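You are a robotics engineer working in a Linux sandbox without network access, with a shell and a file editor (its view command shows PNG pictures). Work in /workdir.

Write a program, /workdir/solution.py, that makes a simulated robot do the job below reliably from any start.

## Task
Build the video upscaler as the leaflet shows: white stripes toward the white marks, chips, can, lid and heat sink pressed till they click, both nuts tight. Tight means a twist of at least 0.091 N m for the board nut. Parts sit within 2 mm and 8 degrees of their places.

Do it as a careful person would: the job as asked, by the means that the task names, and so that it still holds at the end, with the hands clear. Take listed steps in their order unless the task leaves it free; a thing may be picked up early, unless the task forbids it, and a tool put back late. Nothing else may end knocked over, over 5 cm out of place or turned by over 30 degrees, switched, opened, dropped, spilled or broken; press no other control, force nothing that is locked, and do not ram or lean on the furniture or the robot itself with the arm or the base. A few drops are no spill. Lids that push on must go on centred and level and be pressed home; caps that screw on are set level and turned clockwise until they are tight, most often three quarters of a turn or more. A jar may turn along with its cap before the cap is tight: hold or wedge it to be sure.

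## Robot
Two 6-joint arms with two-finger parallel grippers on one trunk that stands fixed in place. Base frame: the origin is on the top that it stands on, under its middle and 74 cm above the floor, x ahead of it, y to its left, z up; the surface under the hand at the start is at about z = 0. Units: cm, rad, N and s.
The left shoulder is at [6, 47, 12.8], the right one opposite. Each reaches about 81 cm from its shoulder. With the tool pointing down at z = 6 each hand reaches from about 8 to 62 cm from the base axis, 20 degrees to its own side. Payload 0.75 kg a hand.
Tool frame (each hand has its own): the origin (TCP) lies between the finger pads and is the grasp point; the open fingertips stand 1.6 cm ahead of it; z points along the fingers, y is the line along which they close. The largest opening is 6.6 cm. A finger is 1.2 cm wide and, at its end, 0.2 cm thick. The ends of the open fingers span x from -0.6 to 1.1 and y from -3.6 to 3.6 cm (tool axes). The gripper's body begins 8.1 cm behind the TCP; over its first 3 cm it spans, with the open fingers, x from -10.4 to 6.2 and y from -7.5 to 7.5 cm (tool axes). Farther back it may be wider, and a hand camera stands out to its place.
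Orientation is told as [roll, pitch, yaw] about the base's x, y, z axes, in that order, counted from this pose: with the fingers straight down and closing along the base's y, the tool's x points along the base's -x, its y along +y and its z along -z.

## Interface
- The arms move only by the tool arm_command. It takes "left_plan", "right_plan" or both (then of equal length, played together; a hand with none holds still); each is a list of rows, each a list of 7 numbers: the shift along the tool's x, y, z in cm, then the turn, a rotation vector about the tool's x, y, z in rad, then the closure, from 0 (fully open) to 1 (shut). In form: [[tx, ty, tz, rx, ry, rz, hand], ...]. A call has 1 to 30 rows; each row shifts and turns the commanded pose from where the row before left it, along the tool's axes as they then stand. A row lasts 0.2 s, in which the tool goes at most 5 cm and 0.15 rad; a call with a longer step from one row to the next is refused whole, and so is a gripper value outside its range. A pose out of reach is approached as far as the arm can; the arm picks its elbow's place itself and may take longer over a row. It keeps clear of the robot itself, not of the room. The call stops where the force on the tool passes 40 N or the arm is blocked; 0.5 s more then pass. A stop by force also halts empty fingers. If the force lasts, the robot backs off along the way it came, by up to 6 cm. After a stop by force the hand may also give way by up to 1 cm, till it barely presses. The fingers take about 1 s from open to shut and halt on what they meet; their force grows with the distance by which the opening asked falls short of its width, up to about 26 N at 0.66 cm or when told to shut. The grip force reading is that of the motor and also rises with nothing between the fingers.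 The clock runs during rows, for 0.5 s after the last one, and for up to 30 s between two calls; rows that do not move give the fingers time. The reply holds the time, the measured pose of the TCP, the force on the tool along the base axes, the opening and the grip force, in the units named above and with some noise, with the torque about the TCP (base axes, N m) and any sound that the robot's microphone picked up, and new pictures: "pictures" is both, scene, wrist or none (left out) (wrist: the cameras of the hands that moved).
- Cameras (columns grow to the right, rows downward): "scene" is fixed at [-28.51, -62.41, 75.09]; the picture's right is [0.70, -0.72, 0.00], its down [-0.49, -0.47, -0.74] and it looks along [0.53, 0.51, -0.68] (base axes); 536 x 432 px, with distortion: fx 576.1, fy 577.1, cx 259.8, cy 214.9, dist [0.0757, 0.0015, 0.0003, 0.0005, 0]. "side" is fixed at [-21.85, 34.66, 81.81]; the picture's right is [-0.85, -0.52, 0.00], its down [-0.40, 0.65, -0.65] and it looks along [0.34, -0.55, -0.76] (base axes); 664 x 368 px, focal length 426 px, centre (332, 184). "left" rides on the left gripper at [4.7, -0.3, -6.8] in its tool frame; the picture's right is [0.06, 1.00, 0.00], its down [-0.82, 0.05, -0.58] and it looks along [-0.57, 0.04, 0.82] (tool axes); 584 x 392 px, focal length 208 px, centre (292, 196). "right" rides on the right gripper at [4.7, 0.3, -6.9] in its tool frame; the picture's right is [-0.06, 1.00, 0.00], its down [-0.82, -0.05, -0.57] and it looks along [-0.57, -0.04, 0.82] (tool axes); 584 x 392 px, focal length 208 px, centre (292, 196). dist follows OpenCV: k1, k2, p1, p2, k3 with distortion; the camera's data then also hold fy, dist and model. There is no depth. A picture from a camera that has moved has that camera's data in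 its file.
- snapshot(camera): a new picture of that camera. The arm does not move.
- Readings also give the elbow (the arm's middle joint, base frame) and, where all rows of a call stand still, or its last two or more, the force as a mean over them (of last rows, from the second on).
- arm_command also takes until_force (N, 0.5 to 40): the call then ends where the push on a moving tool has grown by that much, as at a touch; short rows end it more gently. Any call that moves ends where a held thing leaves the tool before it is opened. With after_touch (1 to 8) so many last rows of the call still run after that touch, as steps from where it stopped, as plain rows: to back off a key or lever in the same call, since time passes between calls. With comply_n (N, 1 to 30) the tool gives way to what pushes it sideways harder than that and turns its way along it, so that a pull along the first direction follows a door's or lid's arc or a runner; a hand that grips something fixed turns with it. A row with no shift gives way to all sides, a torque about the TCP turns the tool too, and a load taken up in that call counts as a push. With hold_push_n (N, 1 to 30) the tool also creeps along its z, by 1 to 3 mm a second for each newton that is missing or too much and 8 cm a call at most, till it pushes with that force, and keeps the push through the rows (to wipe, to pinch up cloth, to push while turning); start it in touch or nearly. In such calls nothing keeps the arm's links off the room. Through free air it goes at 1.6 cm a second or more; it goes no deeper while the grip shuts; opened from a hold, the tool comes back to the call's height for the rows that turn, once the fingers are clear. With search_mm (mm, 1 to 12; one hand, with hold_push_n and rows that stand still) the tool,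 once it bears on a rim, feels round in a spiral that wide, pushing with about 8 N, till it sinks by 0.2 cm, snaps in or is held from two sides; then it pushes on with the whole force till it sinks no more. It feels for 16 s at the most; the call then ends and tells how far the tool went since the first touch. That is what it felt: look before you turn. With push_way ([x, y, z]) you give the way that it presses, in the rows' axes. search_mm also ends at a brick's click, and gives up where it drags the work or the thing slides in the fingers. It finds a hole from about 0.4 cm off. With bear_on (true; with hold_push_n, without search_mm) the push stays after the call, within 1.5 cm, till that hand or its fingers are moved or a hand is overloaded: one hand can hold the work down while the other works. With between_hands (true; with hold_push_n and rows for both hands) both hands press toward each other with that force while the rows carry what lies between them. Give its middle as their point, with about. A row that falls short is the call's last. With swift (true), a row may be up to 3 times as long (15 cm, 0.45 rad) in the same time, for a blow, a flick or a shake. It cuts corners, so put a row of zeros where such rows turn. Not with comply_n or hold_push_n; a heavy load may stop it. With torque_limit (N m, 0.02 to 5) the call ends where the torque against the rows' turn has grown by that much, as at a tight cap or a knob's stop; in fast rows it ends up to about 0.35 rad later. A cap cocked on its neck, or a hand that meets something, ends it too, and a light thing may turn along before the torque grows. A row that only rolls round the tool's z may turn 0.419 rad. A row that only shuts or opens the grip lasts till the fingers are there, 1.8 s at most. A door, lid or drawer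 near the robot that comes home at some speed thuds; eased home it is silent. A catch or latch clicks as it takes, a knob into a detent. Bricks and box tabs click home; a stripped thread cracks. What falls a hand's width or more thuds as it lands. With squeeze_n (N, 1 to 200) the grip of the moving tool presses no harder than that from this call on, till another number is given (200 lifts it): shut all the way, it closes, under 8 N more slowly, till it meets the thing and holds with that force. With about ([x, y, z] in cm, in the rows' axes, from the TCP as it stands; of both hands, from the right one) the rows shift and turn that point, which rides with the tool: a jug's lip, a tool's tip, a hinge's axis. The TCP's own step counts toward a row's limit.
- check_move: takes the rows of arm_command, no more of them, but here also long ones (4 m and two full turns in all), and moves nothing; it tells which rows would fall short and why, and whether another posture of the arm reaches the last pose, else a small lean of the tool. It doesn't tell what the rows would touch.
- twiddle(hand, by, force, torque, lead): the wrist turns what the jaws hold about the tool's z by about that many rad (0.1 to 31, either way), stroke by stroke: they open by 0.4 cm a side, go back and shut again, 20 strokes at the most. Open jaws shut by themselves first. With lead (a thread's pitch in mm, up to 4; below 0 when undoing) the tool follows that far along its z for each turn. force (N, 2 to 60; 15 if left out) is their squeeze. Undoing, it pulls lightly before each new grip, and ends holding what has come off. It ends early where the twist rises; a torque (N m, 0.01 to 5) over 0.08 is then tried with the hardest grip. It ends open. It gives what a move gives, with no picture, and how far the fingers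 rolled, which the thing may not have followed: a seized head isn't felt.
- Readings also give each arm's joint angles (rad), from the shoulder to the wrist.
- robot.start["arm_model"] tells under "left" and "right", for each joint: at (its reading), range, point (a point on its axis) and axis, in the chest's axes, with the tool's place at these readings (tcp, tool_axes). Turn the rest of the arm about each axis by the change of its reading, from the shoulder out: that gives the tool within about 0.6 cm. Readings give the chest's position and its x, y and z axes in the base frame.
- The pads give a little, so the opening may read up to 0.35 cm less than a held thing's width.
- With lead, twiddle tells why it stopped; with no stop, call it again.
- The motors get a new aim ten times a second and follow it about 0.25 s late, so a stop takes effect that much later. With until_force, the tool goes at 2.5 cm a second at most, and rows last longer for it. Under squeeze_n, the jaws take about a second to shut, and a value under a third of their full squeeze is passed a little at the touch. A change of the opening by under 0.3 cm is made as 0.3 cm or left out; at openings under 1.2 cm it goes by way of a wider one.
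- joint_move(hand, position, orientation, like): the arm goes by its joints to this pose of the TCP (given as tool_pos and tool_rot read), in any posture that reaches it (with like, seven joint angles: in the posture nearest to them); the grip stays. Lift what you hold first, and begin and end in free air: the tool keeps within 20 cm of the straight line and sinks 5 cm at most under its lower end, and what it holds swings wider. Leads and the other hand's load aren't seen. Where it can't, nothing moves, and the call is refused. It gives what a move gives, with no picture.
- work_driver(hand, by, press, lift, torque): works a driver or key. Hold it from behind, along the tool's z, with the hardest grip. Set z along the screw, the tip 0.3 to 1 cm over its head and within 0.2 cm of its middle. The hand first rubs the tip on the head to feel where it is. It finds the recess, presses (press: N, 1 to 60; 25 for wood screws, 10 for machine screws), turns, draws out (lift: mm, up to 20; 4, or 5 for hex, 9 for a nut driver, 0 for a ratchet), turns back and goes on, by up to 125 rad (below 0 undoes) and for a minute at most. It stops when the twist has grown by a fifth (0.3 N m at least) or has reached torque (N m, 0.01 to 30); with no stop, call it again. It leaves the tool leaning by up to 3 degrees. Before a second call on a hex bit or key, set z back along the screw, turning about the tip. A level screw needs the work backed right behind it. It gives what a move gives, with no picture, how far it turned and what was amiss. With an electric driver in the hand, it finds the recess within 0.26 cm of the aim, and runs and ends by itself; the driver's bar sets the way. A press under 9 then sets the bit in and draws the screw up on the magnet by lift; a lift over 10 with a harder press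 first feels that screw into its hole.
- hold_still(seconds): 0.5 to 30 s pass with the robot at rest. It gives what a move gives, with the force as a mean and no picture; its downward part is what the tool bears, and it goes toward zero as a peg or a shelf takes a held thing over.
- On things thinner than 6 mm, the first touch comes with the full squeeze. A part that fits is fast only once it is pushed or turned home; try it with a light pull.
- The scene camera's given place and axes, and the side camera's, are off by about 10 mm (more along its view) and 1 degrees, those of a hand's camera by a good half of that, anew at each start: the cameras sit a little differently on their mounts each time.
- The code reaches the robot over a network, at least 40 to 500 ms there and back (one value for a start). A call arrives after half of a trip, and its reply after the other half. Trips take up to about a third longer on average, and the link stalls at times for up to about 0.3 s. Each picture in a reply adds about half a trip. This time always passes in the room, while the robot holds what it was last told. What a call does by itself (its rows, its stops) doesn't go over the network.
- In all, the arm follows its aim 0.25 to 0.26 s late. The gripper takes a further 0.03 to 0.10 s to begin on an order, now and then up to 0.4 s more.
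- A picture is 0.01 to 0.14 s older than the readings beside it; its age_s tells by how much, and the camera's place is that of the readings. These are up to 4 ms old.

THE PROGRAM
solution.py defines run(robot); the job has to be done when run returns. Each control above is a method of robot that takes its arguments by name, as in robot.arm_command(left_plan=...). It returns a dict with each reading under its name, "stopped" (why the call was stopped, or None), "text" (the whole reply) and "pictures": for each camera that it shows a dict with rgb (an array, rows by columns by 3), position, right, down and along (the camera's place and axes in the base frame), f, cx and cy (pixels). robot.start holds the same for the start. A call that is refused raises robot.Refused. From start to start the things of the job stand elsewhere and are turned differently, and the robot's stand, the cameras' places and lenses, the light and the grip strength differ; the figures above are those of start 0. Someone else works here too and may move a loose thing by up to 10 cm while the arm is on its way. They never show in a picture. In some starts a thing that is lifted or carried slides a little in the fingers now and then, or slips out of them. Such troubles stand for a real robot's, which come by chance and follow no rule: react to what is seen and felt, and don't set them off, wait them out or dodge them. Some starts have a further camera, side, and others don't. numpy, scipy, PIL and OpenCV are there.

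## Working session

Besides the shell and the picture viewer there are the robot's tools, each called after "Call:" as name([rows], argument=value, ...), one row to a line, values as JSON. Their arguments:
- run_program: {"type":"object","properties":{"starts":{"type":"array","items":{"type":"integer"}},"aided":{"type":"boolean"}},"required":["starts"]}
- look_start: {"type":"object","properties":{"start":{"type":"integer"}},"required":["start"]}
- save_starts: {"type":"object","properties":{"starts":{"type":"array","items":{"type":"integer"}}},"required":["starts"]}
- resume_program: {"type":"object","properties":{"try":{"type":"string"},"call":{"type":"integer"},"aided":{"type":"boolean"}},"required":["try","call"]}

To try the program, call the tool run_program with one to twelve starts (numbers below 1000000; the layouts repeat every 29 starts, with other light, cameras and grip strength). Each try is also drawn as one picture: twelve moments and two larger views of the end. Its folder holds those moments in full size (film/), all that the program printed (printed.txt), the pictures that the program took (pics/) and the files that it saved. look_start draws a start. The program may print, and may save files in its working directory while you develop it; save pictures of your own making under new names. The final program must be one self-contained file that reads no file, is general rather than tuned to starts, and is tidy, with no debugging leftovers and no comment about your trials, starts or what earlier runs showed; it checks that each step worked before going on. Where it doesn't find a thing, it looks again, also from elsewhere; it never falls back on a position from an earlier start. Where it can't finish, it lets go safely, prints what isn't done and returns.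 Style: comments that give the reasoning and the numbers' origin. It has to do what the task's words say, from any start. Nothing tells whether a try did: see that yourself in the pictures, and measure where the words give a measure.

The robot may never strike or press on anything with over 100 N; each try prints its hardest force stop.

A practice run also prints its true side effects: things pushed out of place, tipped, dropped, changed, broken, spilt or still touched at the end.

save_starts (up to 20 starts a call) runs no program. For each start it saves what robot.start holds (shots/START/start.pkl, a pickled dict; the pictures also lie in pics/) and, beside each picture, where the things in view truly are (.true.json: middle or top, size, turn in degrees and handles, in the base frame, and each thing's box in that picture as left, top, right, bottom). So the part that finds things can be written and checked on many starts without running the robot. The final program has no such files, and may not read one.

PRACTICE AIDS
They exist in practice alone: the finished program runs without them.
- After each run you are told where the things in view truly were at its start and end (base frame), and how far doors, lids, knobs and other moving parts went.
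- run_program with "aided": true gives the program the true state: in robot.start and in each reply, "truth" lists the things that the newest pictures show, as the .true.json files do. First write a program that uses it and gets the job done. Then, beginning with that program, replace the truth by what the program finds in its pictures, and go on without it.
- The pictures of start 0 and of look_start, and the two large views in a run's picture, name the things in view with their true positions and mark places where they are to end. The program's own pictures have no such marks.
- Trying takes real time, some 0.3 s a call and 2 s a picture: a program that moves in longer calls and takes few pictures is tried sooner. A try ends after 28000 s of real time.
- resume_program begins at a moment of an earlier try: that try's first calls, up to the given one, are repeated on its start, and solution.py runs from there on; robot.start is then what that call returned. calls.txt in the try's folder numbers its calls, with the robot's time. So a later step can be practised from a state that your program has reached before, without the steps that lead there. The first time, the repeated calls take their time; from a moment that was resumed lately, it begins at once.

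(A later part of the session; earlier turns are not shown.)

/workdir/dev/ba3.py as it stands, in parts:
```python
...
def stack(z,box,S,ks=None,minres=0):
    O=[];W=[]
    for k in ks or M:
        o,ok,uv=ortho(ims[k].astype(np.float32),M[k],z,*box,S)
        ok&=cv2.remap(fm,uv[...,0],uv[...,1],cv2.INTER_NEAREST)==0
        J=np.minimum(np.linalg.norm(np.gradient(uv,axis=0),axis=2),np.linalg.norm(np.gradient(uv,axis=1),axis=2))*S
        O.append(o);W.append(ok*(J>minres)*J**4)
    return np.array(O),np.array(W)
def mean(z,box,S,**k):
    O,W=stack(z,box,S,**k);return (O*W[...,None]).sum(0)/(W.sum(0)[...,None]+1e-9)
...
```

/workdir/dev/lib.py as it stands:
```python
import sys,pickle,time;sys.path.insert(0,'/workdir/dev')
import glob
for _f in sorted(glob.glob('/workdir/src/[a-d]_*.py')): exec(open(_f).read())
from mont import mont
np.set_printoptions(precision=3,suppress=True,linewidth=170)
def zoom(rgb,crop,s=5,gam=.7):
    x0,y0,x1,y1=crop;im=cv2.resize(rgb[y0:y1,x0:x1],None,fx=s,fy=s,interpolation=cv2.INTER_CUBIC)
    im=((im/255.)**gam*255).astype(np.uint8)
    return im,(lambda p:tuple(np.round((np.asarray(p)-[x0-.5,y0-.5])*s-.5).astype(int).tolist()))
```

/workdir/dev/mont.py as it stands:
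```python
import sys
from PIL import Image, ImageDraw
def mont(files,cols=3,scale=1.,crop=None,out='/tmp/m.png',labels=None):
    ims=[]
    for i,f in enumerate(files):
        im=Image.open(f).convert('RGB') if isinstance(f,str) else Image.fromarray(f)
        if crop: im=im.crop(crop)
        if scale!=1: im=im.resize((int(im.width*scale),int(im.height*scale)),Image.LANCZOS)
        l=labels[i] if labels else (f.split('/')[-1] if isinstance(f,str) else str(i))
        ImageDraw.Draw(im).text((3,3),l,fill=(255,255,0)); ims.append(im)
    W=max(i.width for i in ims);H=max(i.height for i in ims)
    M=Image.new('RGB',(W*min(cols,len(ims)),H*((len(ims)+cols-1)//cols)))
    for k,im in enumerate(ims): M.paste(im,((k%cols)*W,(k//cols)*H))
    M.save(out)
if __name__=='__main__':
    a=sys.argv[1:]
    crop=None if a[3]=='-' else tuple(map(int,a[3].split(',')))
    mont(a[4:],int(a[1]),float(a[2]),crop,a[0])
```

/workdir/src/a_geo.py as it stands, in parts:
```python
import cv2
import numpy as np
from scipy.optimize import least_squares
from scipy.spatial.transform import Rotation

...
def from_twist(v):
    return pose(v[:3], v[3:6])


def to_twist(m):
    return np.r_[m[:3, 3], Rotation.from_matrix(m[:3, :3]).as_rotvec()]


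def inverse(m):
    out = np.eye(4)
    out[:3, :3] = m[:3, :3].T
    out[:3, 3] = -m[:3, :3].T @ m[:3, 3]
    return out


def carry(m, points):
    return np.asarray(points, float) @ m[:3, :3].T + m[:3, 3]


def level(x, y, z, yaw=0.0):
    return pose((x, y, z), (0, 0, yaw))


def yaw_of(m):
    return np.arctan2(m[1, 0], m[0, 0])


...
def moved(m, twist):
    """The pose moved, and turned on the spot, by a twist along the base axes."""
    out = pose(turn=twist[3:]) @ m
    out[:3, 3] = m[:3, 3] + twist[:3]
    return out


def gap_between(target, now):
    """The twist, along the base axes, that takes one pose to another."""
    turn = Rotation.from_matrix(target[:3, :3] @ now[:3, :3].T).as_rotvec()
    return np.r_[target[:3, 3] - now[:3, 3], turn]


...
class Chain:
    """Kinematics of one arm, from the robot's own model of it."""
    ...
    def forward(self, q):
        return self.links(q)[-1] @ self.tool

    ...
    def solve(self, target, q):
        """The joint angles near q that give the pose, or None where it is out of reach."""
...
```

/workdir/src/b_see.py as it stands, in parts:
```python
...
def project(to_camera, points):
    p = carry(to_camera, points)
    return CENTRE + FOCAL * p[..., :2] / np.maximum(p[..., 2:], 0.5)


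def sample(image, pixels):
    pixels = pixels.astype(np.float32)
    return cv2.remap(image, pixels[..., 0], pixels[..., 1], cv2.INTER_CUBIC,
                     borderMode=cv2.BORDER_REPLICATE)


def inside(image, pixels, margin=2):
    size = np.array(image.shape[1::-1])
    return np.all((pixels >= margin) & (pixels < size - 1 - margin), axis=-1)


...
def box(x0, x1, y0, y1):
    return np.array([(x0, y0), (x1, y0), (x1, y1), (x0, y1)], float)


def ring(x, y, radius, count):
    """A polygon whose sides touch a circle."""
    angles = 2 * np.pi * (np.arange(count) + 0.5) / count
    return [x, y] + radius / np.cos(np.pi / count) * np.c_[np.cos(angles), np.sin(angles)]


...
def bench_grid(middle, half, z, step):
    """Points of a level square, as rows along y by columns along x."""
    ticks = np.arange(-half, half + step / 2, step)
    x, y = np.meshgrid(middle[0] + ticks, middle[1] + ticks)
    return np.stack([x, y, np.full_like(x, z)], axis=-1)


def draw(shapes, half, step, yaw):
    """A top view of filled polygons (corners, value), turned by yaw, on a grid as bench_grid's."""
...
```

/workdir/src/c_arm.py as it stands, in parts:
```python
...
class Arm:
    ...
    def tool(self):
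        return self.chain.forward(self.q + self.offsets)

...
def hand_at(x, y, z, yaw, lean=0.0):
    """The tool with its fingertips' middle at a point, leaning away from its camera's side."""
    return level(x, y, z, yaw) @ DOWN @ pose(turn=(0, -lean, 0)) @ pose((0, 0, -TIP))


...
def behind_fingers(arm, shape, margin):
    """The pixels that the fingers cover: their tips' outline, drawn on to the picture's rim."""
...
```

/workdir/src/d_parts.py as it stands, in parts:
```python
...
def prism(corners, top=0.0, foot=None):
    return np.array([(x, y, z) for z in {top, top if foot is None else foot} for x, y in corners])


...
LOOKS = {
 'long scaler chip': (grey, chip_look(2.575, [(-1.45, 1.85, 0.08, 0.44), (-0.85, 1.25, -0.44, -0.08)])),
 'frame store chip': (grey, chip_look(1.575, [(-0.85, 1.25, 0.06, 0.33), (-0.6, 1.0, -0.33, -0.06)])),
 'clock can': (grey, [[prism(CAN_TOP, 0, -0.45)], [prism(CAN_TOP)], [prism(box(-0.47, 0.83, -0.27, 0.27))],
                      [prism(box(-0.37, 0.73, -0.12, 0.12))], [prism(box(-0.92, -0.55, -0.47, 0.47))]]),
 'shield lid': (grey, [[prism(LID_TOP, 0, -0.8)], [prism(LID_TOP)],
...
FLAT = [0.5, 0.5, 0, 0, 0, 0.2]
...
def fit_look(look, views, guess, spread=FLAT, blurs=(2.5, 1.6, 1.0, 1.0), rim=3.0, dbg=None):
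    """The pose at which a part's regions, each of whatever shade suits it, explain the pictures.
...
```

View /tmp/m.png

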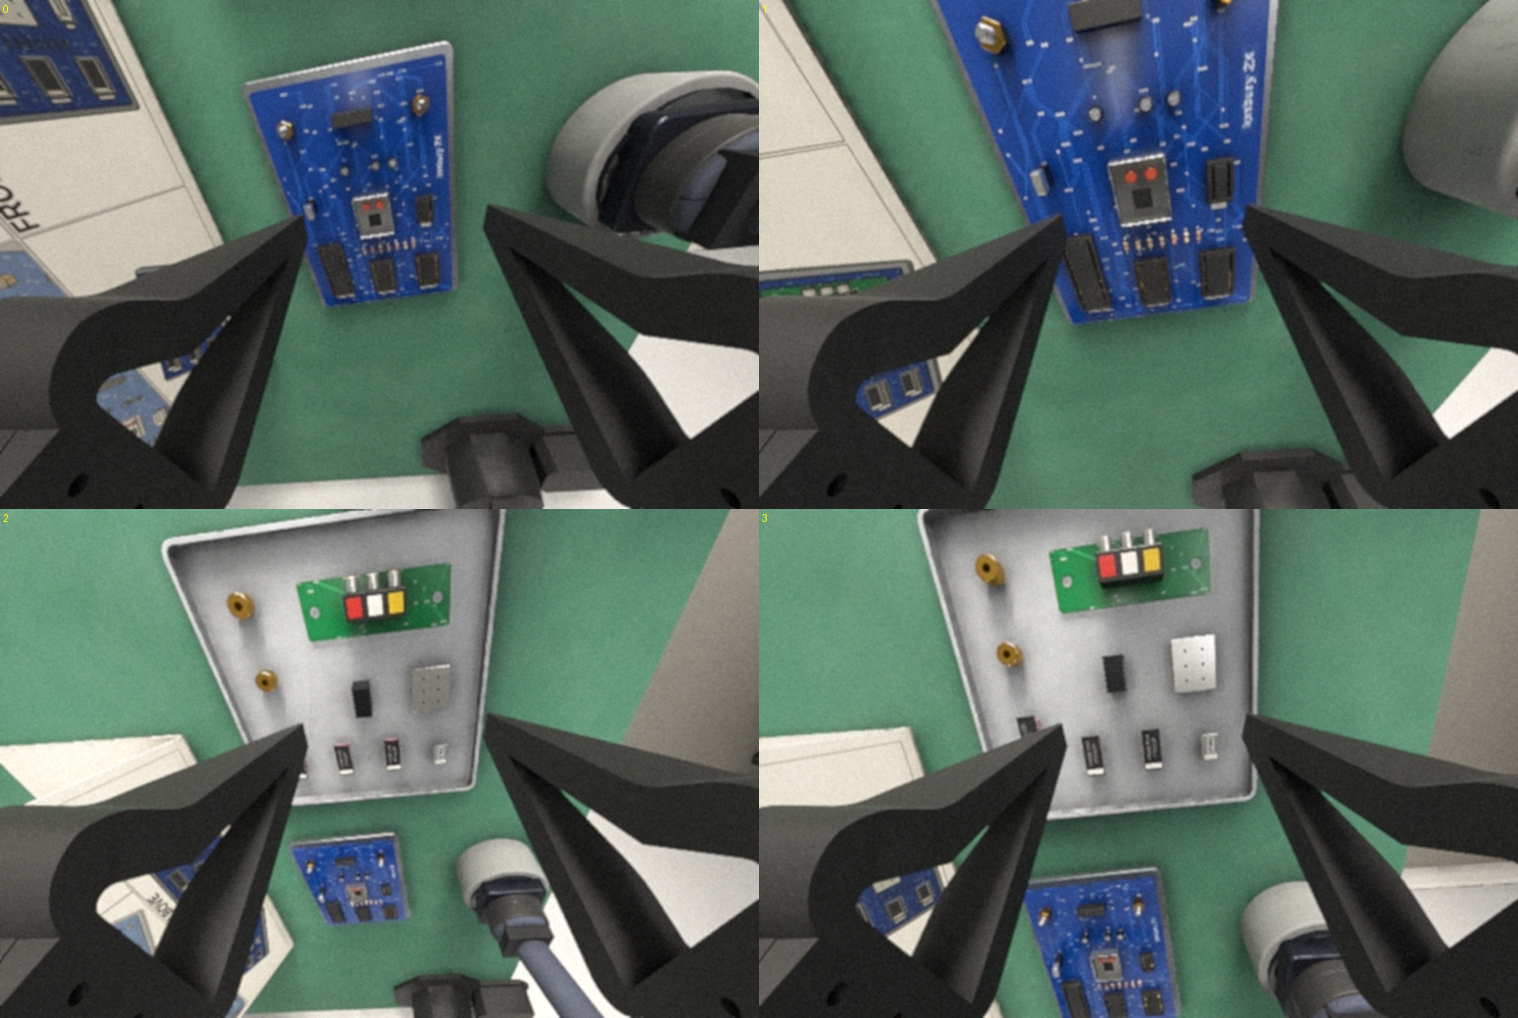

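View /tmp/m2.png

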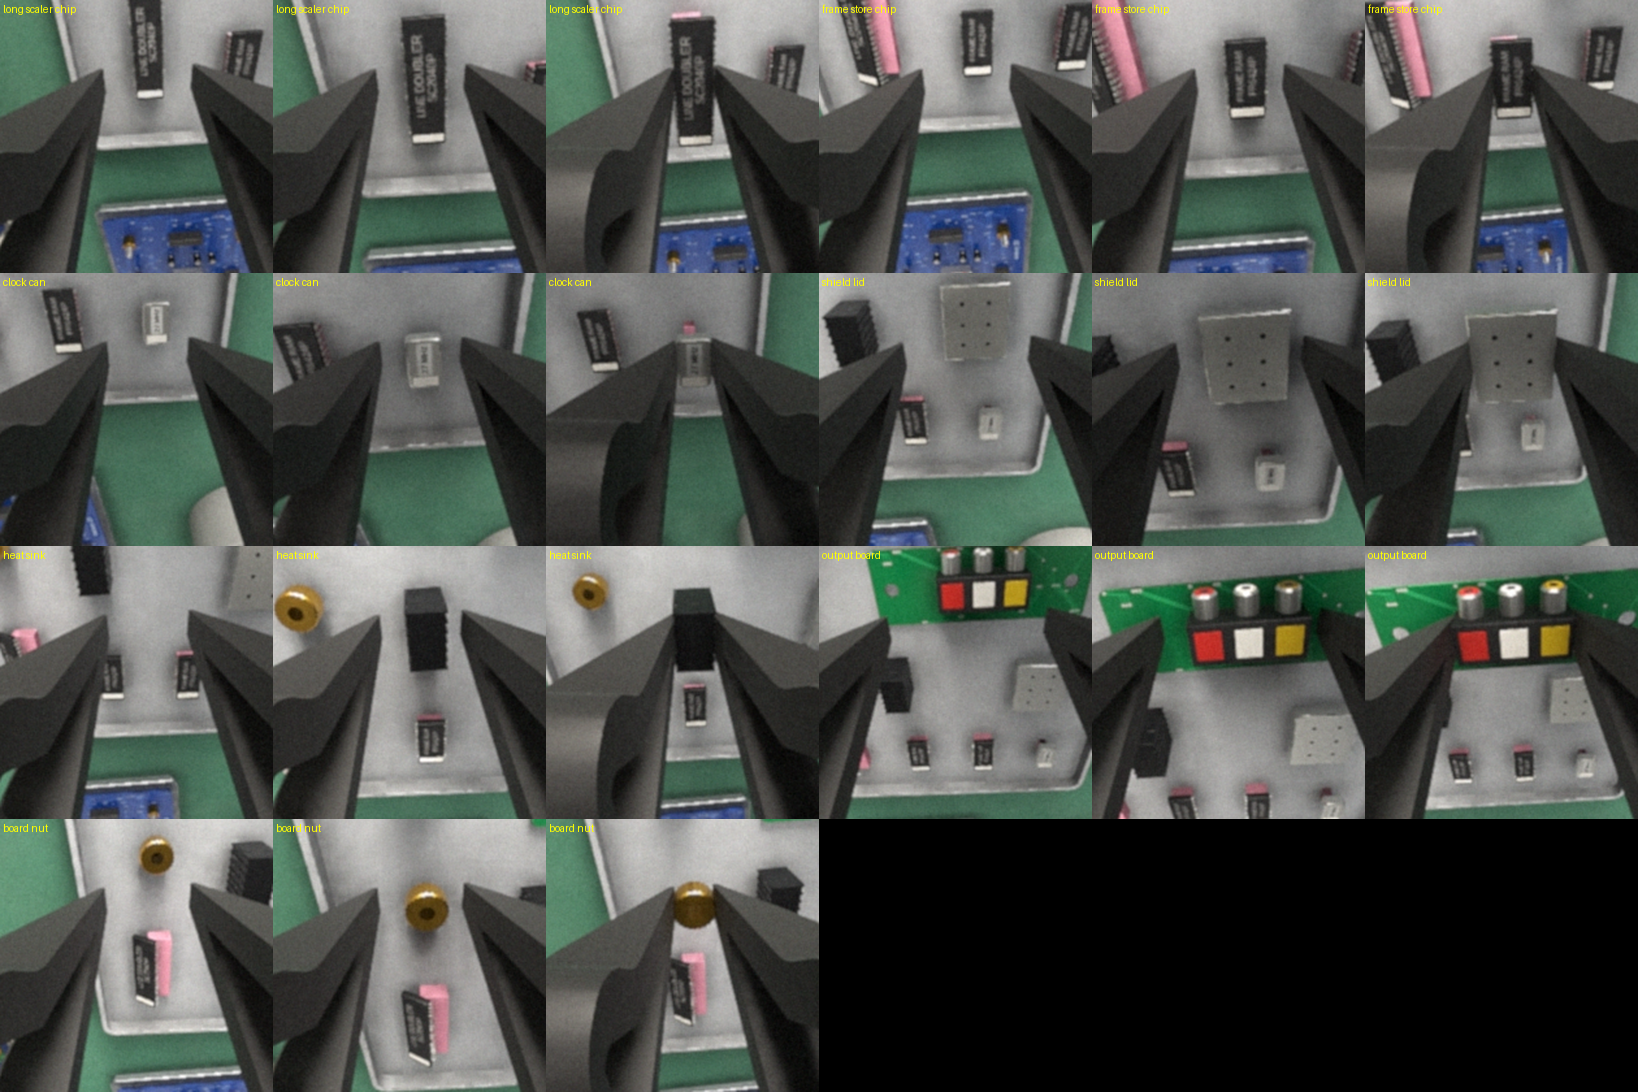

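```bash
cd /workdir && cat > /tmp/a.py <<'E'
exec(open('dev/lib.py').read())
L,B,W,off,mount=pickle.load(open('runs/012_start3/log.pkl','rb'))
ims=[]
for k in (2,3,6):
  for j in (0,1,2,3,4):
    ims.append(zoom(L[9+7*k+j]['rgb'],(252,100+(0 if j==0 else 25 if j==1 else 35),352,200+(0 if j==0 else 25 if j==1 else 35)),3)[0])
mont(ims,5,1,out='/tmp/m.png')
E
python /tmp/a.py
```

```text
(no output)
```

View /tmp/m.png

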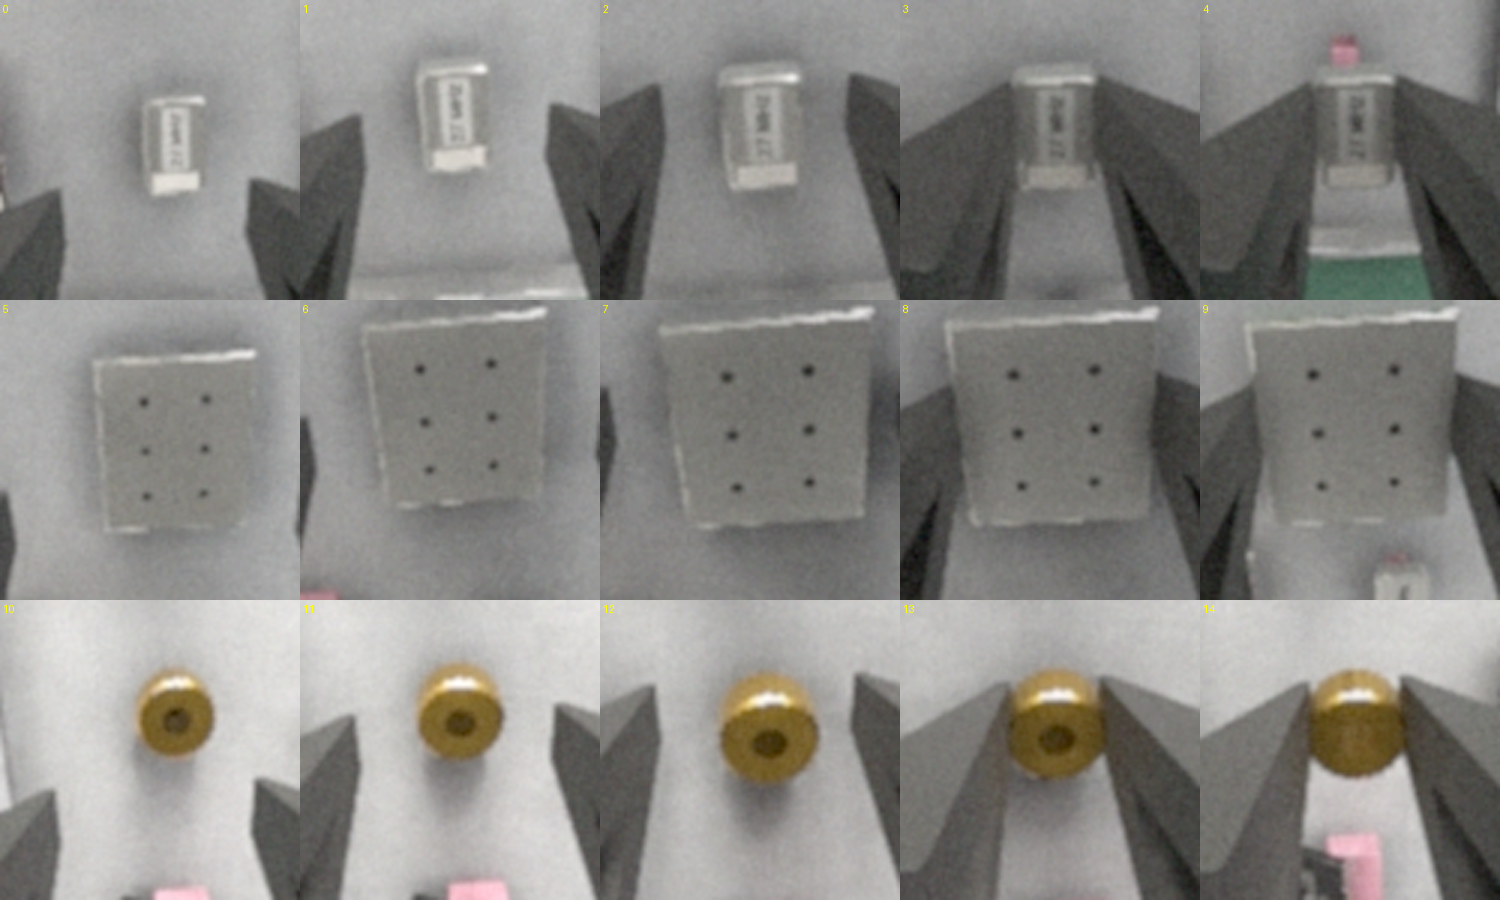

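```bash
cd /workdir && cat > /tmp/a.py <<'E'
exec(open('dev/lib.py').read())
L,B,W,off,mount=pickle.load(open('runs/012_start3/log.pkl','rb'))
class A: pass
def view(l,ch):
    a=A();a.gap=l['gap'];a.mount=mount
    return (ch(l['rgb']),l['cam'],behind_fingers(a,l['rgb'].shape,2))
def truthpose(name,top):
    t=[t for t in L[7]['truth'] if t['name']==name][0]
    return W@level(*t['centre'][:2],top,np.radians(t['yaw']))
def ortho(l,P,hx,hy,s=100):
    x,y=np.meshgrid(np.arange(-hx,hx,1/s),np.arange(hy,-hy,-1/s))
    return sample(l['rgb'],project(inverse(l['cam'])@P,np.stack([x,y,0*x],-1)))
can=[[prism(box(-1,.9,-.55,.55))],[prism(box(-0.47, 0.83, -0.27, 0.27))],[prism(box(-0.37, 0.73, -0.12, 0.12))], [prism(box(-0.92, -0.55, -0.47, 0.47))]]
lid=[[prism(box(-1.6,1.6,-1.3,1.3))],[prism(ring(x, y, 0.1, 8)) for x in (-1, 0, 1) for y in (-0.6, 0.6)]]
nut=[[prism(ring(0,0,.62,16))],[prism(ring(0,0,.275,16))]]
ims=[]
for k,name,top,look,ch in [(2,'clock can',1.7,can,grey),(3,'shield lid',1.2,lid,grey),(6,'board nut',1.6,nut,grey)]:
    P0=truthpose(name,top);sp=np.array(FLAT);sp[5]*='nut' not in name
    P,q=fit_look(LOOKS[name][1],[view(L[9+7*k+1],LOOKS[name][0])],P0,sp)
    for j in range(4):
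        l=L[9+7*k+j];P2,q=fit_look(look,[view(l,ch)],P,sp,rim=0,blurs=(1.6,1,1))
        P3,q3=fit_look(LOOKS[name][1],[view(l,LOOKS[name][0])],P,sp)
        print(name,j,to_twist(inverse(P)@P2)[[0,1,5]],round(q,2),to_twist(inverse(P)@P3)[[0,1,5]],round(q3,2),'in hand',to_twist(hand_at(0,0,0,np.pi)@inverse(l['tool'])@P2))
        o=ortho(l,P2,2,1.7);o=((o/255.)**.7*255).astype(np.uint8)
        for xx in np.arange(-2,2,.5):
            for yy in np.arange(-1.5,1.6,.5): cv2.circle(o,(int((xx+2)*100),int((1.7-yy)*100)),1,(255,0,0),-1)
        ims.append(o)
mont(ims,4,1,out='/tmp/m.png')
E
python /tmp/a.py
```

```text
clock can 0 [ 0.073 -0.024 -0.157] 0.81 [ 0.072 -0.014 -0.024] 0.54 in hand [ 0.074 -0.025 -3.181  0.     0.009 -0.021]
clock can 1 [ 0.021 -0.032 -0.138] 0.79 [-0.038 -0.013  0.232] 0.49 in hand [-0.077  0.466 -1.285  0.002 -0.001  0.032]
clock can 2 [ 0.065 -0.052 -0.134] 0.76 [ 0.029 -0.053  0.096] 0.54 in hand [ 0.027  0.429  0.418  0.001 -0.003  0.034]
clock can 3 [ 0.037 -0.038 -0.186] 0.74 [-0.024 -0.023 -0.184] 0.58 in hand [ 0.039  0.354  0.437 -0.001 -0.005 -0.018]
shield lid 0 [ 0.098 -0.186  0.059] 0.15 [ 0.128 -0.195  0.05 ] 0.38 in hand [-0.566 -0.488 -3.035  0.002  0.007  0.07 ]
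shield lid 1 [-0.245 -0.287 -0.04 ] 0.47 [-0.11  -0.044  0.015] 0.44 in hand [-0.979 -0.174 -1.277 -0.005 -0.005  0.012]
shield lid 2 [ 0.672 -0.001  0.016] 0.35 [-0.151  0.411 -0.043] 0.38 in hand [-0.017  0.046  0.417 -0.005  0.003  0.069]
shield lid 3 [ 0.323 -0.014 -0.009] 0.32 [-0.22  -0.012 -0.074] 0.34 in hand [-0.335  0.016  0.398 -0.005  0.003  0.044]
board nut 0 [-0.423  0.314  0.   ] 0.78 [-0.083 -0.148  0.   ] 0.68 in hand [-0.71  -0.216 -2.734  0.003  0.004  0.005]
board nut 1 [ 0.076 -0.205  0.   ] 0.86 [-0.007 -0.115  0.   ] 0.74 in hand [-0.9   -0.309 -0.896 -0.005 -0.005  0.043]
board nut 2 [ 0.048 -0.168  0.   ] 0.79 [-0.06  -0.155  0.   ] 0.76 in hand [-0.933 -0.293  0.779  0.003  0.006  0.037]
board nut 3 [-0.066  0.232  0.   ] 0.91 [-0.135  0.067  0.   ] 0.86 in hand [-0.989  0.151  0.709  0.007  0.004  0.036]
```

View /tmp/m.png

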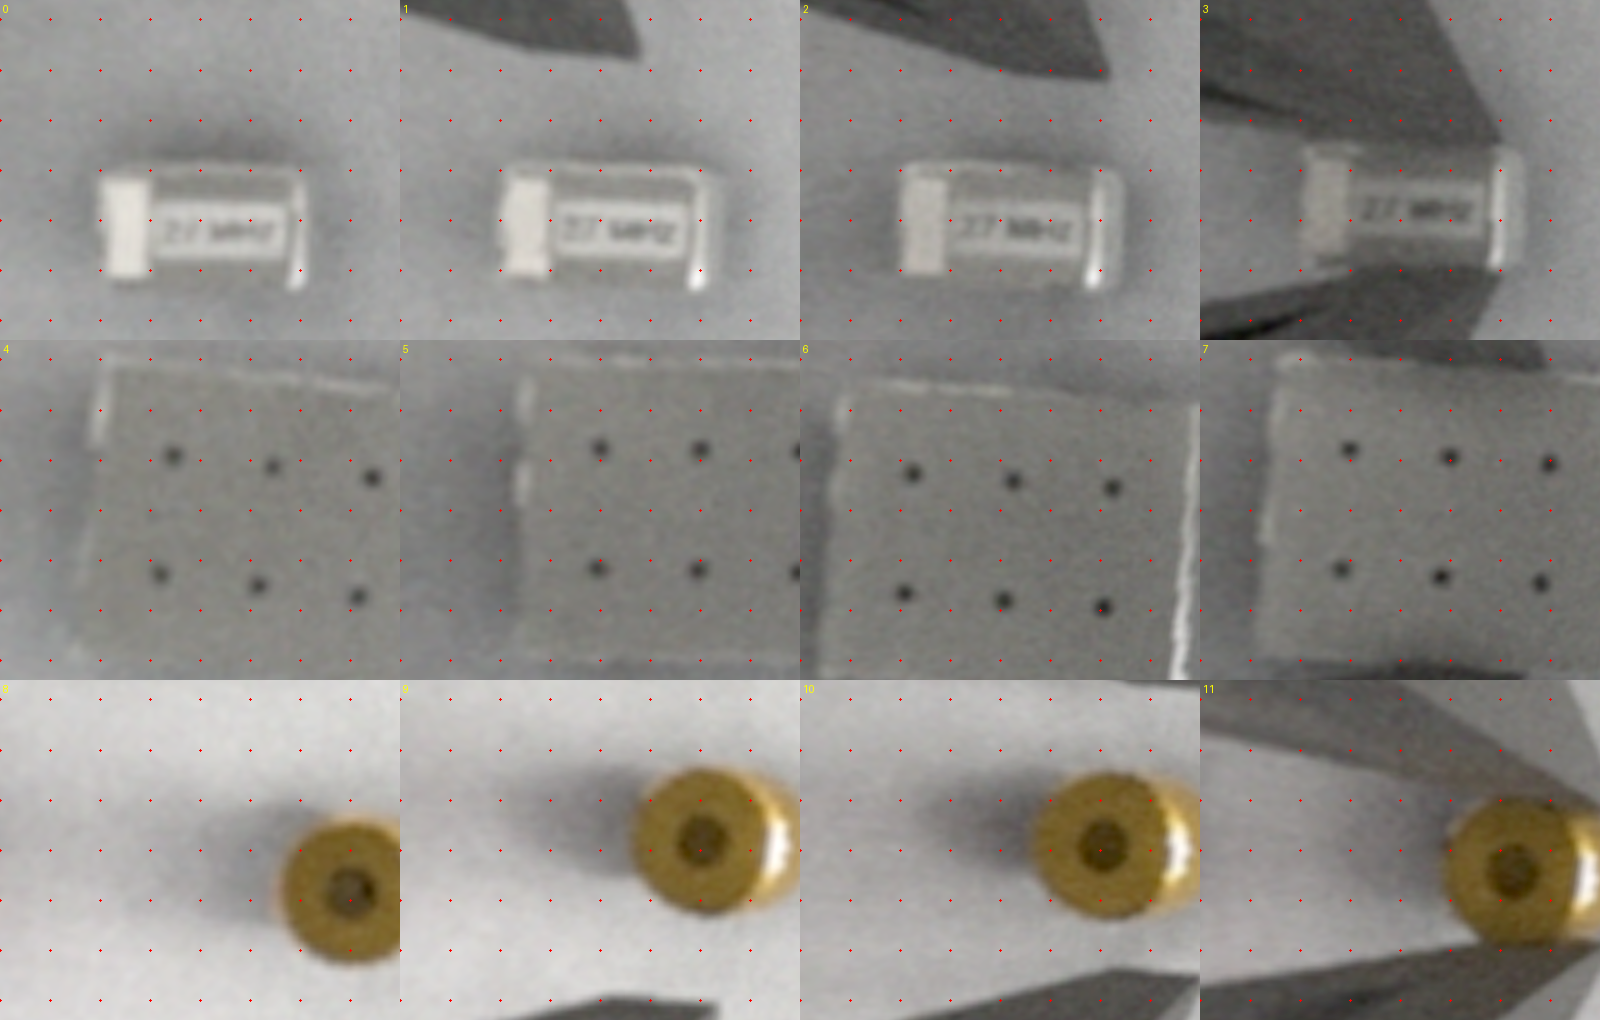

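```bash
cd /workdir && cat > /tmp/a.py <<'E'
exec(open('dev/lib.py').read())
import json
st=pickle.load(open('shots/0/start.pkl','rb'));ch=Chain(st,'right')
print(ch.limits.T, ch.points, ch.axes, ch.tool[:3,3])
q0=np.array(st['right_joint angles'])[Chain.JOINTS]
def path(T,q):
    S=ch.forward(q);tw=gap_between(T,S)
    for k in range(1,21):
        q=ch.solve(moved(S,tw*k/20),q)
        if q is None: return None
    return q
q1=path(hand_at(14,-10,10,np.pi/2),q0);print(q1)
for d in (45,50,53,55,57,59,61,63,65):
    s='%d:'%d
    for lean in (0,.1,.2,.3,.4,.5):
        q=path(hand_at(6+d*np.cos(1.35),-47+d*np.sin(1.35),5,1.35,lean),q1)
        s+='  '+('   -   ' if q is None else '%.2f/%.2f'%(q[2],q[4]))
    print(s)
for s in range(29):
    t=[t for t in json.load(open(f'shots/{s}/pics/000_scene.true.json'))['things'] if 'upsc' in t['name']][0]
    B=level(*t['centre'][:2],1.4,np.radians(t['yaw']))
    p=carry(B,[(-5,4,0),(-6.2,0,0),(-6.2,-4,0),(-.4,-4.2,0),(1.4,4.2,0),(6.8,4.4,0),(6.8,-4.4,0)])
    print(s,t['centre'][:2],t['yaw'],np.round(np.linalg.norm(p[:,:2]-[6,-47],axis=1)),'post',np.round(np.linalg.norm(p[:,:2],axis=1)).min())
E
python /tmp/a.py
```

```text
[[-3.054 -1.815  0.035 -3.054 -1.833 -3.054]
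 [ 3.054  1.222  3.107  3.054  2.199  3.054]] [[  5.99 -47.     8.02]
 [  5.99 -47.    12.82]
 [  4.97 -47.22  43.39]
 [ 24.37 -43.07  45.91]
 [ 34.07 -40.99  47.16]
 [ 33.93 -41.02  36.69]] [[ 0.     0.     1.   ]
 [-0.209  0.978  0.   ]
 [-0.209  0.978  0.   ]
 [ 0.97   0.208  0.126]
 [-0.209  0.978  0.   ]
 [-0.014 -0.003 -1.   ]] [ 33.8  -41.04  27.19]
[ 1.358  0.126  1.794 -0.     1.222 -0.214]
45:  1.56/1.18  1.66/1.04  1.77/0.89  1.86/0.75  1.96/0.60  2.05/0.44
50:  1.28/1.29  1.41/1.14  1.53/0.98  1.64/0.83  1.74/0.67  1.84/0.51
53:  1.08/1.38  1.23/1.21  1.37/1.05  1.49/0.89  1.60/0.72  1.71/0.56
55:  0.92/1.45  1.09/1.27  1.24/1.10  1.38/0.93  1.50/0.76  1.61/0.60
57:  0.70/1.55  0.93/1.34  1.11/1.16  1.26/0.98  1.39/0.81  1.51/0.64
59:     -     0.73/1.44  0.95/1.23  1.12/1.04  1.27/0.86  1.40/0.69
61:     -     0.34/1.62  0.75/1.32  0.97/1.11  1.14/0.92  1.28/0.74
63:     -        -     0.42/1.48  0.78/1.20  0.99/0.99  1.15/0.80
65:     -        -        -     0.47/1.35  0.80/1.08  1.00/0.87
0 [17.9, 5.4] -117.0 [58. 60. 61. 55. 51. 46. 49.] post 11.0
1 [17.3, 3.8] -72.0 [58. 57. 56. 50. 53. 49. 44.] post 13.0
2 [18.4, -0.2] -75.0 [55. 54. 52. 47. 49. 45. 40.] post 14.0
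3 [18.8, 2.0] -87.0 [57. 57. 56. 50. 51. 46. 43.] post 15.0
4 [15.8, 0.1] -96.0 [54. 54. 54. 48. 47. 42. 41.] post 12.0
5 [17.1, 1.5] -91.0 [56. 56. 55. 49. 49. 44. 42.] post 13.0
6 [16.9, -0.3] -90.0 [54. 54. 53. 48. 48. 43. 40.] post 13.0
7 [18.9, -1.3] -95.0 [53. 54. 53. 47. 47. 42. 40.] post 15.0
8 [18.5, 0.6] -78.0 [55. 55. 53. 48. 50. 46. 41.] post 14.0
9 [13.3, 10.1] -92.0 [63. 64. 64. 58. 57. 51. 51.] post 9.0
10 [15.2, -1.0] -98.0 [52. 53. 53. 47. 46. 41. 40.] post 11.0
11 [16.3, 3.7] -84.0 [58. 58. 57. 51. 52. 47. 44.] post 13.0
12 [16.6, 5.4] -77.0 [60. 59. 58. 52. 54. 50. 45.] post 13.0
13 [15.5, -0.2] -85.0 [54. 54. 53. 47. 48. 43. 40.] post 11.0
14 [18.9, 3.2] -101.0 [57. 58. 58. 52. 51. 46. 45.] post 14.0
15 [13.9, 4.3] -94.0 [57. 58. 58. 52. 51. 46. 45.] post 9.0
16 [16.3, 0.2] -79.0 [55. 54. 53. 47. 49. 44. 40.] post 12.0
17 [18.1, 4.2] -83.0 [59. 58. 57. 52. 53. 48. 45.] post 14.0
18 [16.1, 4.7] -102.0 [58. 59. 59. 53. 51. 46. 46.] post 10.0
19 [18.9, 4.7] -99.0 [59. 59. 59. 53. 52. 47. 46.] post 14.0
20 [17.1, -1.5] -87.0 [53. 53. 52. 46. 47. 42. 39.] post 13.0
21 [16.8, -0.1] -95.0 [54. 54. 54. 48. 48. 42. 41.] post 13.0
22 [15.4, 1.2] -99.0 [54. 55. 55. 50. 48. 43. 42.] post 11.0
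23 [18.9, 0.3] -87.0 [55. 55. 54. 48. 49. 44. 41.] post 15.0
24 [18.5, 1.4] -126.0 [53. 56. 57. 52. 47. 42. 46.] post 11.0
25 [15.0, -0.2] -97.0 [53. 54. 54. 48. 47. 41. 41.] post 11.0
26 [15.5, -0.9] -83.0 [53. 53. 52. 46. 47. 43. 39.] post 11.0
27 [13.7, 7.4] -85.0 [61. 61. 60. 55. 55. 50. 47.] post 10.0
28 [18.3, 5.1] -110.0 [58. 60. 60. 55. 52. 46. 48.] post 12.0
```

```bash
cd /workdir && cat > src/d_parts.py <<'E'
# --------------------------------------------------------------------------------------- parts
# A part's frame has its origin at the middle of its top, x away from the stripe, z up.


def prism(corners, top=0.0, foot=None):
    return np.array([(x, y, z) for z in {top, top if foot is None else foot} for x, y in corners])


def slab(half_x, half_y):
    return box(-half_x, half_x, -half_y, half_y)


def grey(rgb):
    return rgb.astype(np.float32).mean(axis=2, keepdims=True)


def colour(rgb):
    return rgb.astype(np.float32)


@dataclass
class Kind:
    """What is known of a kind of part; lengths in cm, measured in close pictures of it."""
    name: str
    length: float
    width: float  # where the jaws take it
    tall: float  # from its foot to its top
    depth: float  # how far below its top the fingertips go
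    symmetry: int  # how often it looks the same in a full turn; 0 if it is round
    patch: np.ndarray  # the body whose picture is compared with the regions
    regions: list  # each of one shade: (its usual shade, convex bodies); the first is the ground
    channel: object = grey
    stand: float = 0.0  # the foam under it in the tray


def chip(name, half, text):
    top = slab(half, 0.69)
    return Kind(name, 2 * half, 1.38, 0.65, 0.3, 1, prism(slab(half + 0.2, 0.89), 0, -0.35), [
        (130, []), (70, [prism(top, 0, -0.35)]), (40, [prism(top)]),
        (70, [prism(box(*line)) for line in text]),
        (190, [prism(box(0.135 - half, 0.5 - half, -0.62, 0.62))])], stand=0.5)


LONG_CHIP = chip("long scaler chip", 2.575, [(-1.45, 1.85, 0.08, 0.44), (-0.85, 1.25, -0.44, -0.08)])
FRAME_CHIP = chip("frame store chip", 1.575, [(-0.85, 1.25, 0.06, 0.33), (-0.6, 1.0, -0.33, -0.06)])
# The rims of the metal parts glint as the light falls, so only what lies within them is used.
CAN = Kind("clock can", 2.0, 1.27, 0.8, 0.4, 1, prism(box(-0.85, 0.8, -0.5, 0.5)), [
    (110, []), (155, [prism(box(-0.47, 0.83, -0.29, 0.29))]),
    (120, [prism(box(-0.37, 0.73, -0.12, 0.12))]),
    (190, [prism(box(-0.98, -0.53, -0.5, 0.5))])], stand=0.5)
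LID = Kind("shield lid", 3.6, 3.0, 0.8, 0.5, 2, prism(slab(1.45, 1.1)), [
    (130, []), (30, [prism(ring(x, y, 0.1, 8)) for x in (-1, 0, 1) for y in (-0.6, 0.6)])])
SINK = Kind("heat sink", 2.35, 1.3, 2.2, 1.0, 2, prism(slab(1.4, 0.9), 0.1, -2.3), [
    (130, []), (35, [prism(slab(1.18, 0.67), 0, -2.2)]), (35, [prism(slab(1.18, 0.67))])])
OUTPUT = Kind("output board", 1.6, 4.1, 1.5, 0.9, 1, prism(slab(0.75, 2.0)), [
    ((35, 35, 35), [])] + [(shade, [prism(box(-0.55, 0.55, y - 0.45, y + 0.45))]) for y, shade in (
        (1.38, (190, 30, 30)), (0, (200, 200, 200)), (-1.38, (190, 150, 20)))], colour)
NUT = Kind("board nut", 1.5, 1.5, 1.2, 0.8, 0, prism(ring(0, 0, 0.95, 16)), [
    ((130, 130, 130), []), ((160, 120, 40), [prism(ring(0, 0, 0.75, 24), 0, -1.2)]),
    ((120, 90, 25), [prism(ring(0, 0, 0.74, 24))]),
    ((70, 55, 20), [prism(ring(0, 0, 0.26, 12))])], colour)


@dataclass
class View:
    rgb: np.ndarray
    camera: np.ndarray
    hidden: np.ndarray  # the pixels that the fingers cover


def search_part(kind, view, middle, half, yaws, step=0.08):
    """Matches a drawing of the part with a top view of a level square, in each of some turns.

    Returns the places where it matches best, as (correlation, pose), the best first.
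    """
    size = step * np.ceil(np.linalg.norm(kind.patch[:, :2], axis=1).max() / step + 1)
    grid = bench_grid(middle, half + size, middle[2], step)
    pixels = project(inverse(view.camera), grid)
    seen = inside(view.rgb, pixels) & (sample(view.hidden, pixels) == 0)
    top = np.atleast_3d(cv2.GaussianBlur(sample(kind.channel(view.rgb), pixels), (0, 0), 0.04 / step))
    top = (top - top[seen].mean() if seen.any() else top) * seen[..., None]
    hull = cv2.convexHull(kind.patch[:, :2].astype(np.float32))[:, 0]
    scores = []
    for yaw in yaws:
        mask = draw([(hull, 1)], size, step, yaw)
        count, common, own, drawn = mask.sum(), 0, 0, 0
        for k, layer in enumerate(np.moveaxis(top, 2, 0).copy()):
            shapes = [(slab(9, 9), np.ravel(kind.regions[0][0])[k])]
            shapes += [(body[body[:, 2] == 0, :2], np.ravel(shade)[k])
                       for shade, bodies in kind.regions for body in bodies]
            drawing = cv2.resize(draw(shapes, size + step / 3, step / 3, yaw), mask.shape,
                                 interpolation=cv2.INTER_AREA)
            drawing = cv2.GaussianBlur(drawing, (0, 0), 0.08 / step)
            drawing = (drawing - np.sum(drawing * mask) / count) * mask
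            common += cv2.matchTemplate(layer, drawing, cv2.TM_CCORR)
            own += (cv2.matchTemplate(layer ** 2, mask, cv2.TM_CCORR)
                    - cv2.matchTemplate(layer, mask, cv2.TM_CCORR) ** 2 / count)
            drawn += np.sum(drawing ** 2)
        clear = cv2.matchTemplate(seen.astype(np.float32), mask, cv2.TM_CCORR) > 0.97 * count
        # A match with far less contrast than the drawing's is a chance one.
        scores.append(clear * common / np.sqrt(drawn * (np.maximum(own, 0) + 0.03 * drawn)))
    best, turn, n = np.max(scores, axis=0), np.argmax(scores, axis=0), int(round(size / step))
    found = []
    for _ in range(4):
        j, i = np.unravel_index(best.argmax(), best.shape)
        found.append((best[j, i], level(*grid[j + n, i + n], yaws[turn[j, i]])))
        cv2.circle(best, (int(i), int(j)), int(1.3 / step), 0.0, -1)
    return found


def depth_in(body, to_camera, pixels):
    """How far each pixel lies inside the outline of a convex body, in px."""
    corners = project(to_camera, body)
    corners = corners[cv2.convexHull(corners.astype(np.float32), returnPoints=False)[:, 0]]
    along = np.roll(corners, -1, axis=0) - corners
    inward = along[:, ::-1] * [-1, 1] / (np.linalg.norm(along, axis=1, keepdims=True) + 1e-9)
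    return (pixels @ inward.T - np.sum(corners * inward, axis=1)).min(axis=1)


def shares(kind, to_camera, pixels, blur):
    """A column for each region's share of each pixel, and three for a sloping ground."""
    columns = [sum(expit(1.7 * depth_in(body, to_camera, pixels) / blur) for body in bodies)
               for _, bodies in kind.regions[1:]]
    return np.c_[np.transpose(columns), np.ones(len(pixels)), (pixels - pixels.mean(axis=0)) / 50]


def fit_part(kind, views, guess, spread, blurs=(1.6, 1.0, 1.0), dbg=None):
    """The pose at which a part's regions, each of whatever shade suits it, explain the pictures.

    `spread` says how far each part of the twist may go. Returns the pose and the share of the
    last picture's variation that it explains.
    """
    spread = np.array(spread, float) * [1, 1, 1, 1, 1, kind.symmetry > 0]
    free, v = np.flatnonzero(spread), np.zeros(6)
    for blur in blurs:
        patches = []
        for view in views:
            to_camera = inverse(view.camera) @ guess
            corners = project(to_camera @ from_twist(v), kind.patch)
            low = np.clip(corners.min(axis=0), 0, view.rgb.shape[1::-1]).astype(int)
            high = np.clip(corners.max(axis=0) + 1, 0, view.rgb.shape[1::-1]).astype(int)
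            pixels = np.mgrid[low[0]:high[0], low[1]:high[1]].reshape(2, -1).T
            keep = depth_in(kind.patch, to_camera @ from_twist(v), pixels) > 0
            pixels = pixels[keep & (view.hidden[pixels[:, 1], pixels[:, 0]] == 0)]
            if len(pixels) < 50:
                return guess, 0.0
            # The camera's own blur is about 0.87 px.
            soft = cv2.GaussianBlur(kind.channel(view.rgb), (0, 0), np.sqrt(blur ** 2 - 0.75))
            values = soft[pixels[:, 1], pixels[:, 0]].reshape(len(pixels), -1)
            patches.append((to_camera, pixels, values, np.ones((len(pixels), 1))))
        for _ in range(3):
            normal, right = np.diag(1 / spread[free] ** 2), -v[free] / spread[free] ** 2
            for to_camera, pixels, values, weight in patches:
                columns = shares(kind, to_camera @ from_twist(v), pixels, blur)
                solver = np.linalg.pinv(columns * weight, 1e-4)
                shades = solver @ (values * weight)
                miss = values - columns @ shades
                noise = 1.5 * np.median(np.abs(miss)) + 0.5
                jac = []
                for d in np.eye(6)[free] * 1e-3:
                    change = shares(kind, to_camera @ from_twist(v + d), pixels, blur) - columns
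                    change = change @ shades * weight / 1e-3
                    jac.append((change - (columns * weight) @ (solver @ change)).ravel())
                jac = np.array(jac) / (4 * noise)  # neighbouring pixels are far from independent
                normal += jac @ jac.T
                right += jac @ (miss * weight).ravel() / (4 * noise)
                weight[:] = (1 + np.mean(miss ** 2, axis=1, keepdims=True) / (2.5 * noise) ** 2) ** -0.5
            v[free] += np.linalg.solve(normal, right)
    if dbg is not None: dbg.extend([pixels, values, columns @ shades, shades, np.sqrt(np.diag(np.linalg.inv(normal)))])
    return guess @ from_twist(v), 1 - np.mean(miss ** 2) / np.mean(values.var(axis=0) + 1)


E
sed -i 's/^import cv2$/from dataclasses import dataclass\n\nimport cv2/; s/^from scipy.spatial.transform import Rotation$/from scipy.spatial.transform import Rotation\nfrom scipy.special import expit/' src/a_geo.py
cat >> dev/lib.py <<'E'

KINDS=[LONG_CHIP,FRAME_CHIP,CAN,LID,SINK,OUTPUT,NUT]
class _A: pass
def lview(l,mount,m=2):
    a=_A();a.gap=l['gap'];a.mount=mount
    return View(l['rgb'],l['cam'],behind_fingers(a,l['rgb'].shape,m))
def ortho(l,P,hx,hy,s=100):
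    x,y=np.meshgrid(np.arange(-hx,hx,1/s),np.arange(hy,-hy,-1/s))
    o=sample(l['rgb'],project(inverse(l['cam'])@P,np.stack([x,y,0*x],-1)));o=((o/255.)**.7*255).astype(np.uint8)
    for xx in np.arange(-5,5,.5):
        for yy in np.arange(-5,5,.5): cv2.circle(o,(int((xx+hx)*s),int((hy-yy)*s)),1+(xx==0 and yy==0),(255,0,0),-1)
    return o
E
cat > /tmp/a.py <<'E'
exec(open('dev/lib.py').read())
L,B,W,off,mount=pickle.load(open('runs/012_start3/log.pkl','rb'))
for i in (7,8):
  for K in KINDS:
    t0=time.time();z=.4+K.stand+K.tall
    yaws=np.arange(0,2*np.pi/K.symmetry,np.pi/18) if K.symmetry else [0.]
    f=search_part(K,lview(L[i],mount),(12,-24,z),16,yaws,.1)
    ts=[W@level(*t['centre'][:2],z,np.radians(t['yaw'])) for t in L[i]['truth'] if t['name']==K.name]
    print(i,K.name,'%.1fs'%(time.time()-t0),' | '.join('%.2f %s %d'%(s,P[:2,3].round(1),np.degrees(yaw_of(P))) for s,P in f),'TRUE',[(T[:2,3].round(1).tolist(),round(np.degrees(yaw_of(T)))) for T in ts])
E
python /tmp/a.py
```

```text
7 long scaler chip 0.3s 0.69 [ 15.4 -30.5] 180 | 0.66 [  9.3 -30.6] 10 | 0.65 [ 22.9 -35.1] 180 | 0.61 [ 15.4 -32.5] 180 TRUE [([21.4, -20.1], -89)]
7 frame store chip 0.2s 0.92 [ 16.5 -19.3] -90 | 0.89 [ 12.  -19.4] -90 | 0.84 [ 14.1 -24.5] -90 | 0.68 [ 23.9 -35.1] 180 TRUE [([16.8, -19.2], -89), ([12.2, -19.4], -89)]
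7 clock can 0.2s 0.95 [  7.6 -19.2] -90 | 0.91 [ 12.  -18.9] -90 | 0.90 [ 16.5 -18.9] -90 | 0.89 [12.9 -9.8] -100 TRUE [([7.8, -19.2], -89)]
7 shield lid 0.1s 0.76 [  8.5 -25.2] 90 | 0.34 [  9.6 -26.2] 90 | 0.30 [  7.2 -25.3] 100 | 0.29 [  3.8 -16.3] 90 TRUE [([8.7, -25.2], -89)]
7 heat sink 0.2s 0.91 [ 14.  -25.2] 90 | 0.90 [ 16.3 -20.3] 90 | 0.85 [ 12.  -20.4] 90 | 0.69 [ 23.1 -35. ] 0 TRUE [([14.3, -25.0], -89)]
7 output board 0.5s 0.97 [ 12.4 -31.6] -90 | 0.53 [  7.6 -18.6] 0 | 0.49 [13.1 -9.3] 29 | 0.47 [ 13.8 -33. ] 0 TRUE [([12.7, -31.5], -89)]
7 board nut 0.0s 0.78 [ 21.4 -27.1] 0 | 0.72 [ 21.6 -32.3] 0 | 0.62 [ 14.1 -24.2] 0 | 0.56 [ 24.2 -35.1] 0 TRUE [([21.8, -27.1], -89), ([21.9, -32.3], -89)]
8 long scaler chip 0.2s 0.63 [ 15.4 -30.2] -170 | 0.63 [ 15.4 -32.1] 180 | 0.58 [ 10.6 -30.2] 0 | 0.58 [ 14.1 -24.4] 90 TRUE [([21.4, -20.1], -89)]
8 frame store chip 0.2s 0.91 [ 16.5 -19.3] -90 | 0.91 [ 12.  -19.3] -90 | 0.85 [ 14.1 -25.3] 90 | 0.68 [ 16.4 -30. ] 180 TRUE [([16.8, -19.2], -89), ([12.2, -19.4], -89)]
8 clock can 0.2s 0.90 [ 16.6 -18.8] -90 | 0.90 [  7.5 -19.2] -90 | 0.90 [ 12.  -18.9] -90 | 0.88 [ 13.6 -13.9] 100 TRUE [([7.8, -19.2], -89)]
8 shield lid 0.1s 0.34 [  8.5 -25.2] 90 | 0.30 [21.5 -8. ] 0 | 0.27 [  4.  -23.7] 90 | 0.27 [  4.1 -26.3] 90 TRUE [([8.7, -25.2], -89)]
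8 heat sink 0.1s 0.93 [ 14. -25.] 90 | 0.86 [ 16.3 -19.8] 90 | 0.82 [ 12.  -19.9] 90 | 0.76 [ 20.9 -31.4] 110 TRUE [([14.3, -25.0], -89)]
8 output board 0.5s 0.96 [ 12.4 -31.6] -90 | 0.50 [  7.8 -26.5] 180 | 0.49 [  9.5 -26.5] 180 | 0.46 [  7.6 -18.7] 0 TRUE [([12.7, -31.5], -89)]
8 board nut 0.0s 0.72 [ 21.5 -27.1] 0 | 0.64 [ 21.6 -32.3] 0 | 0.61 [ 14.1 -24.5] 0 | 0.55 [ 16.5 -20.3] 0 TRUE [([21.8, -27.1], -89), ([21.9, -32.3], -89)]
```

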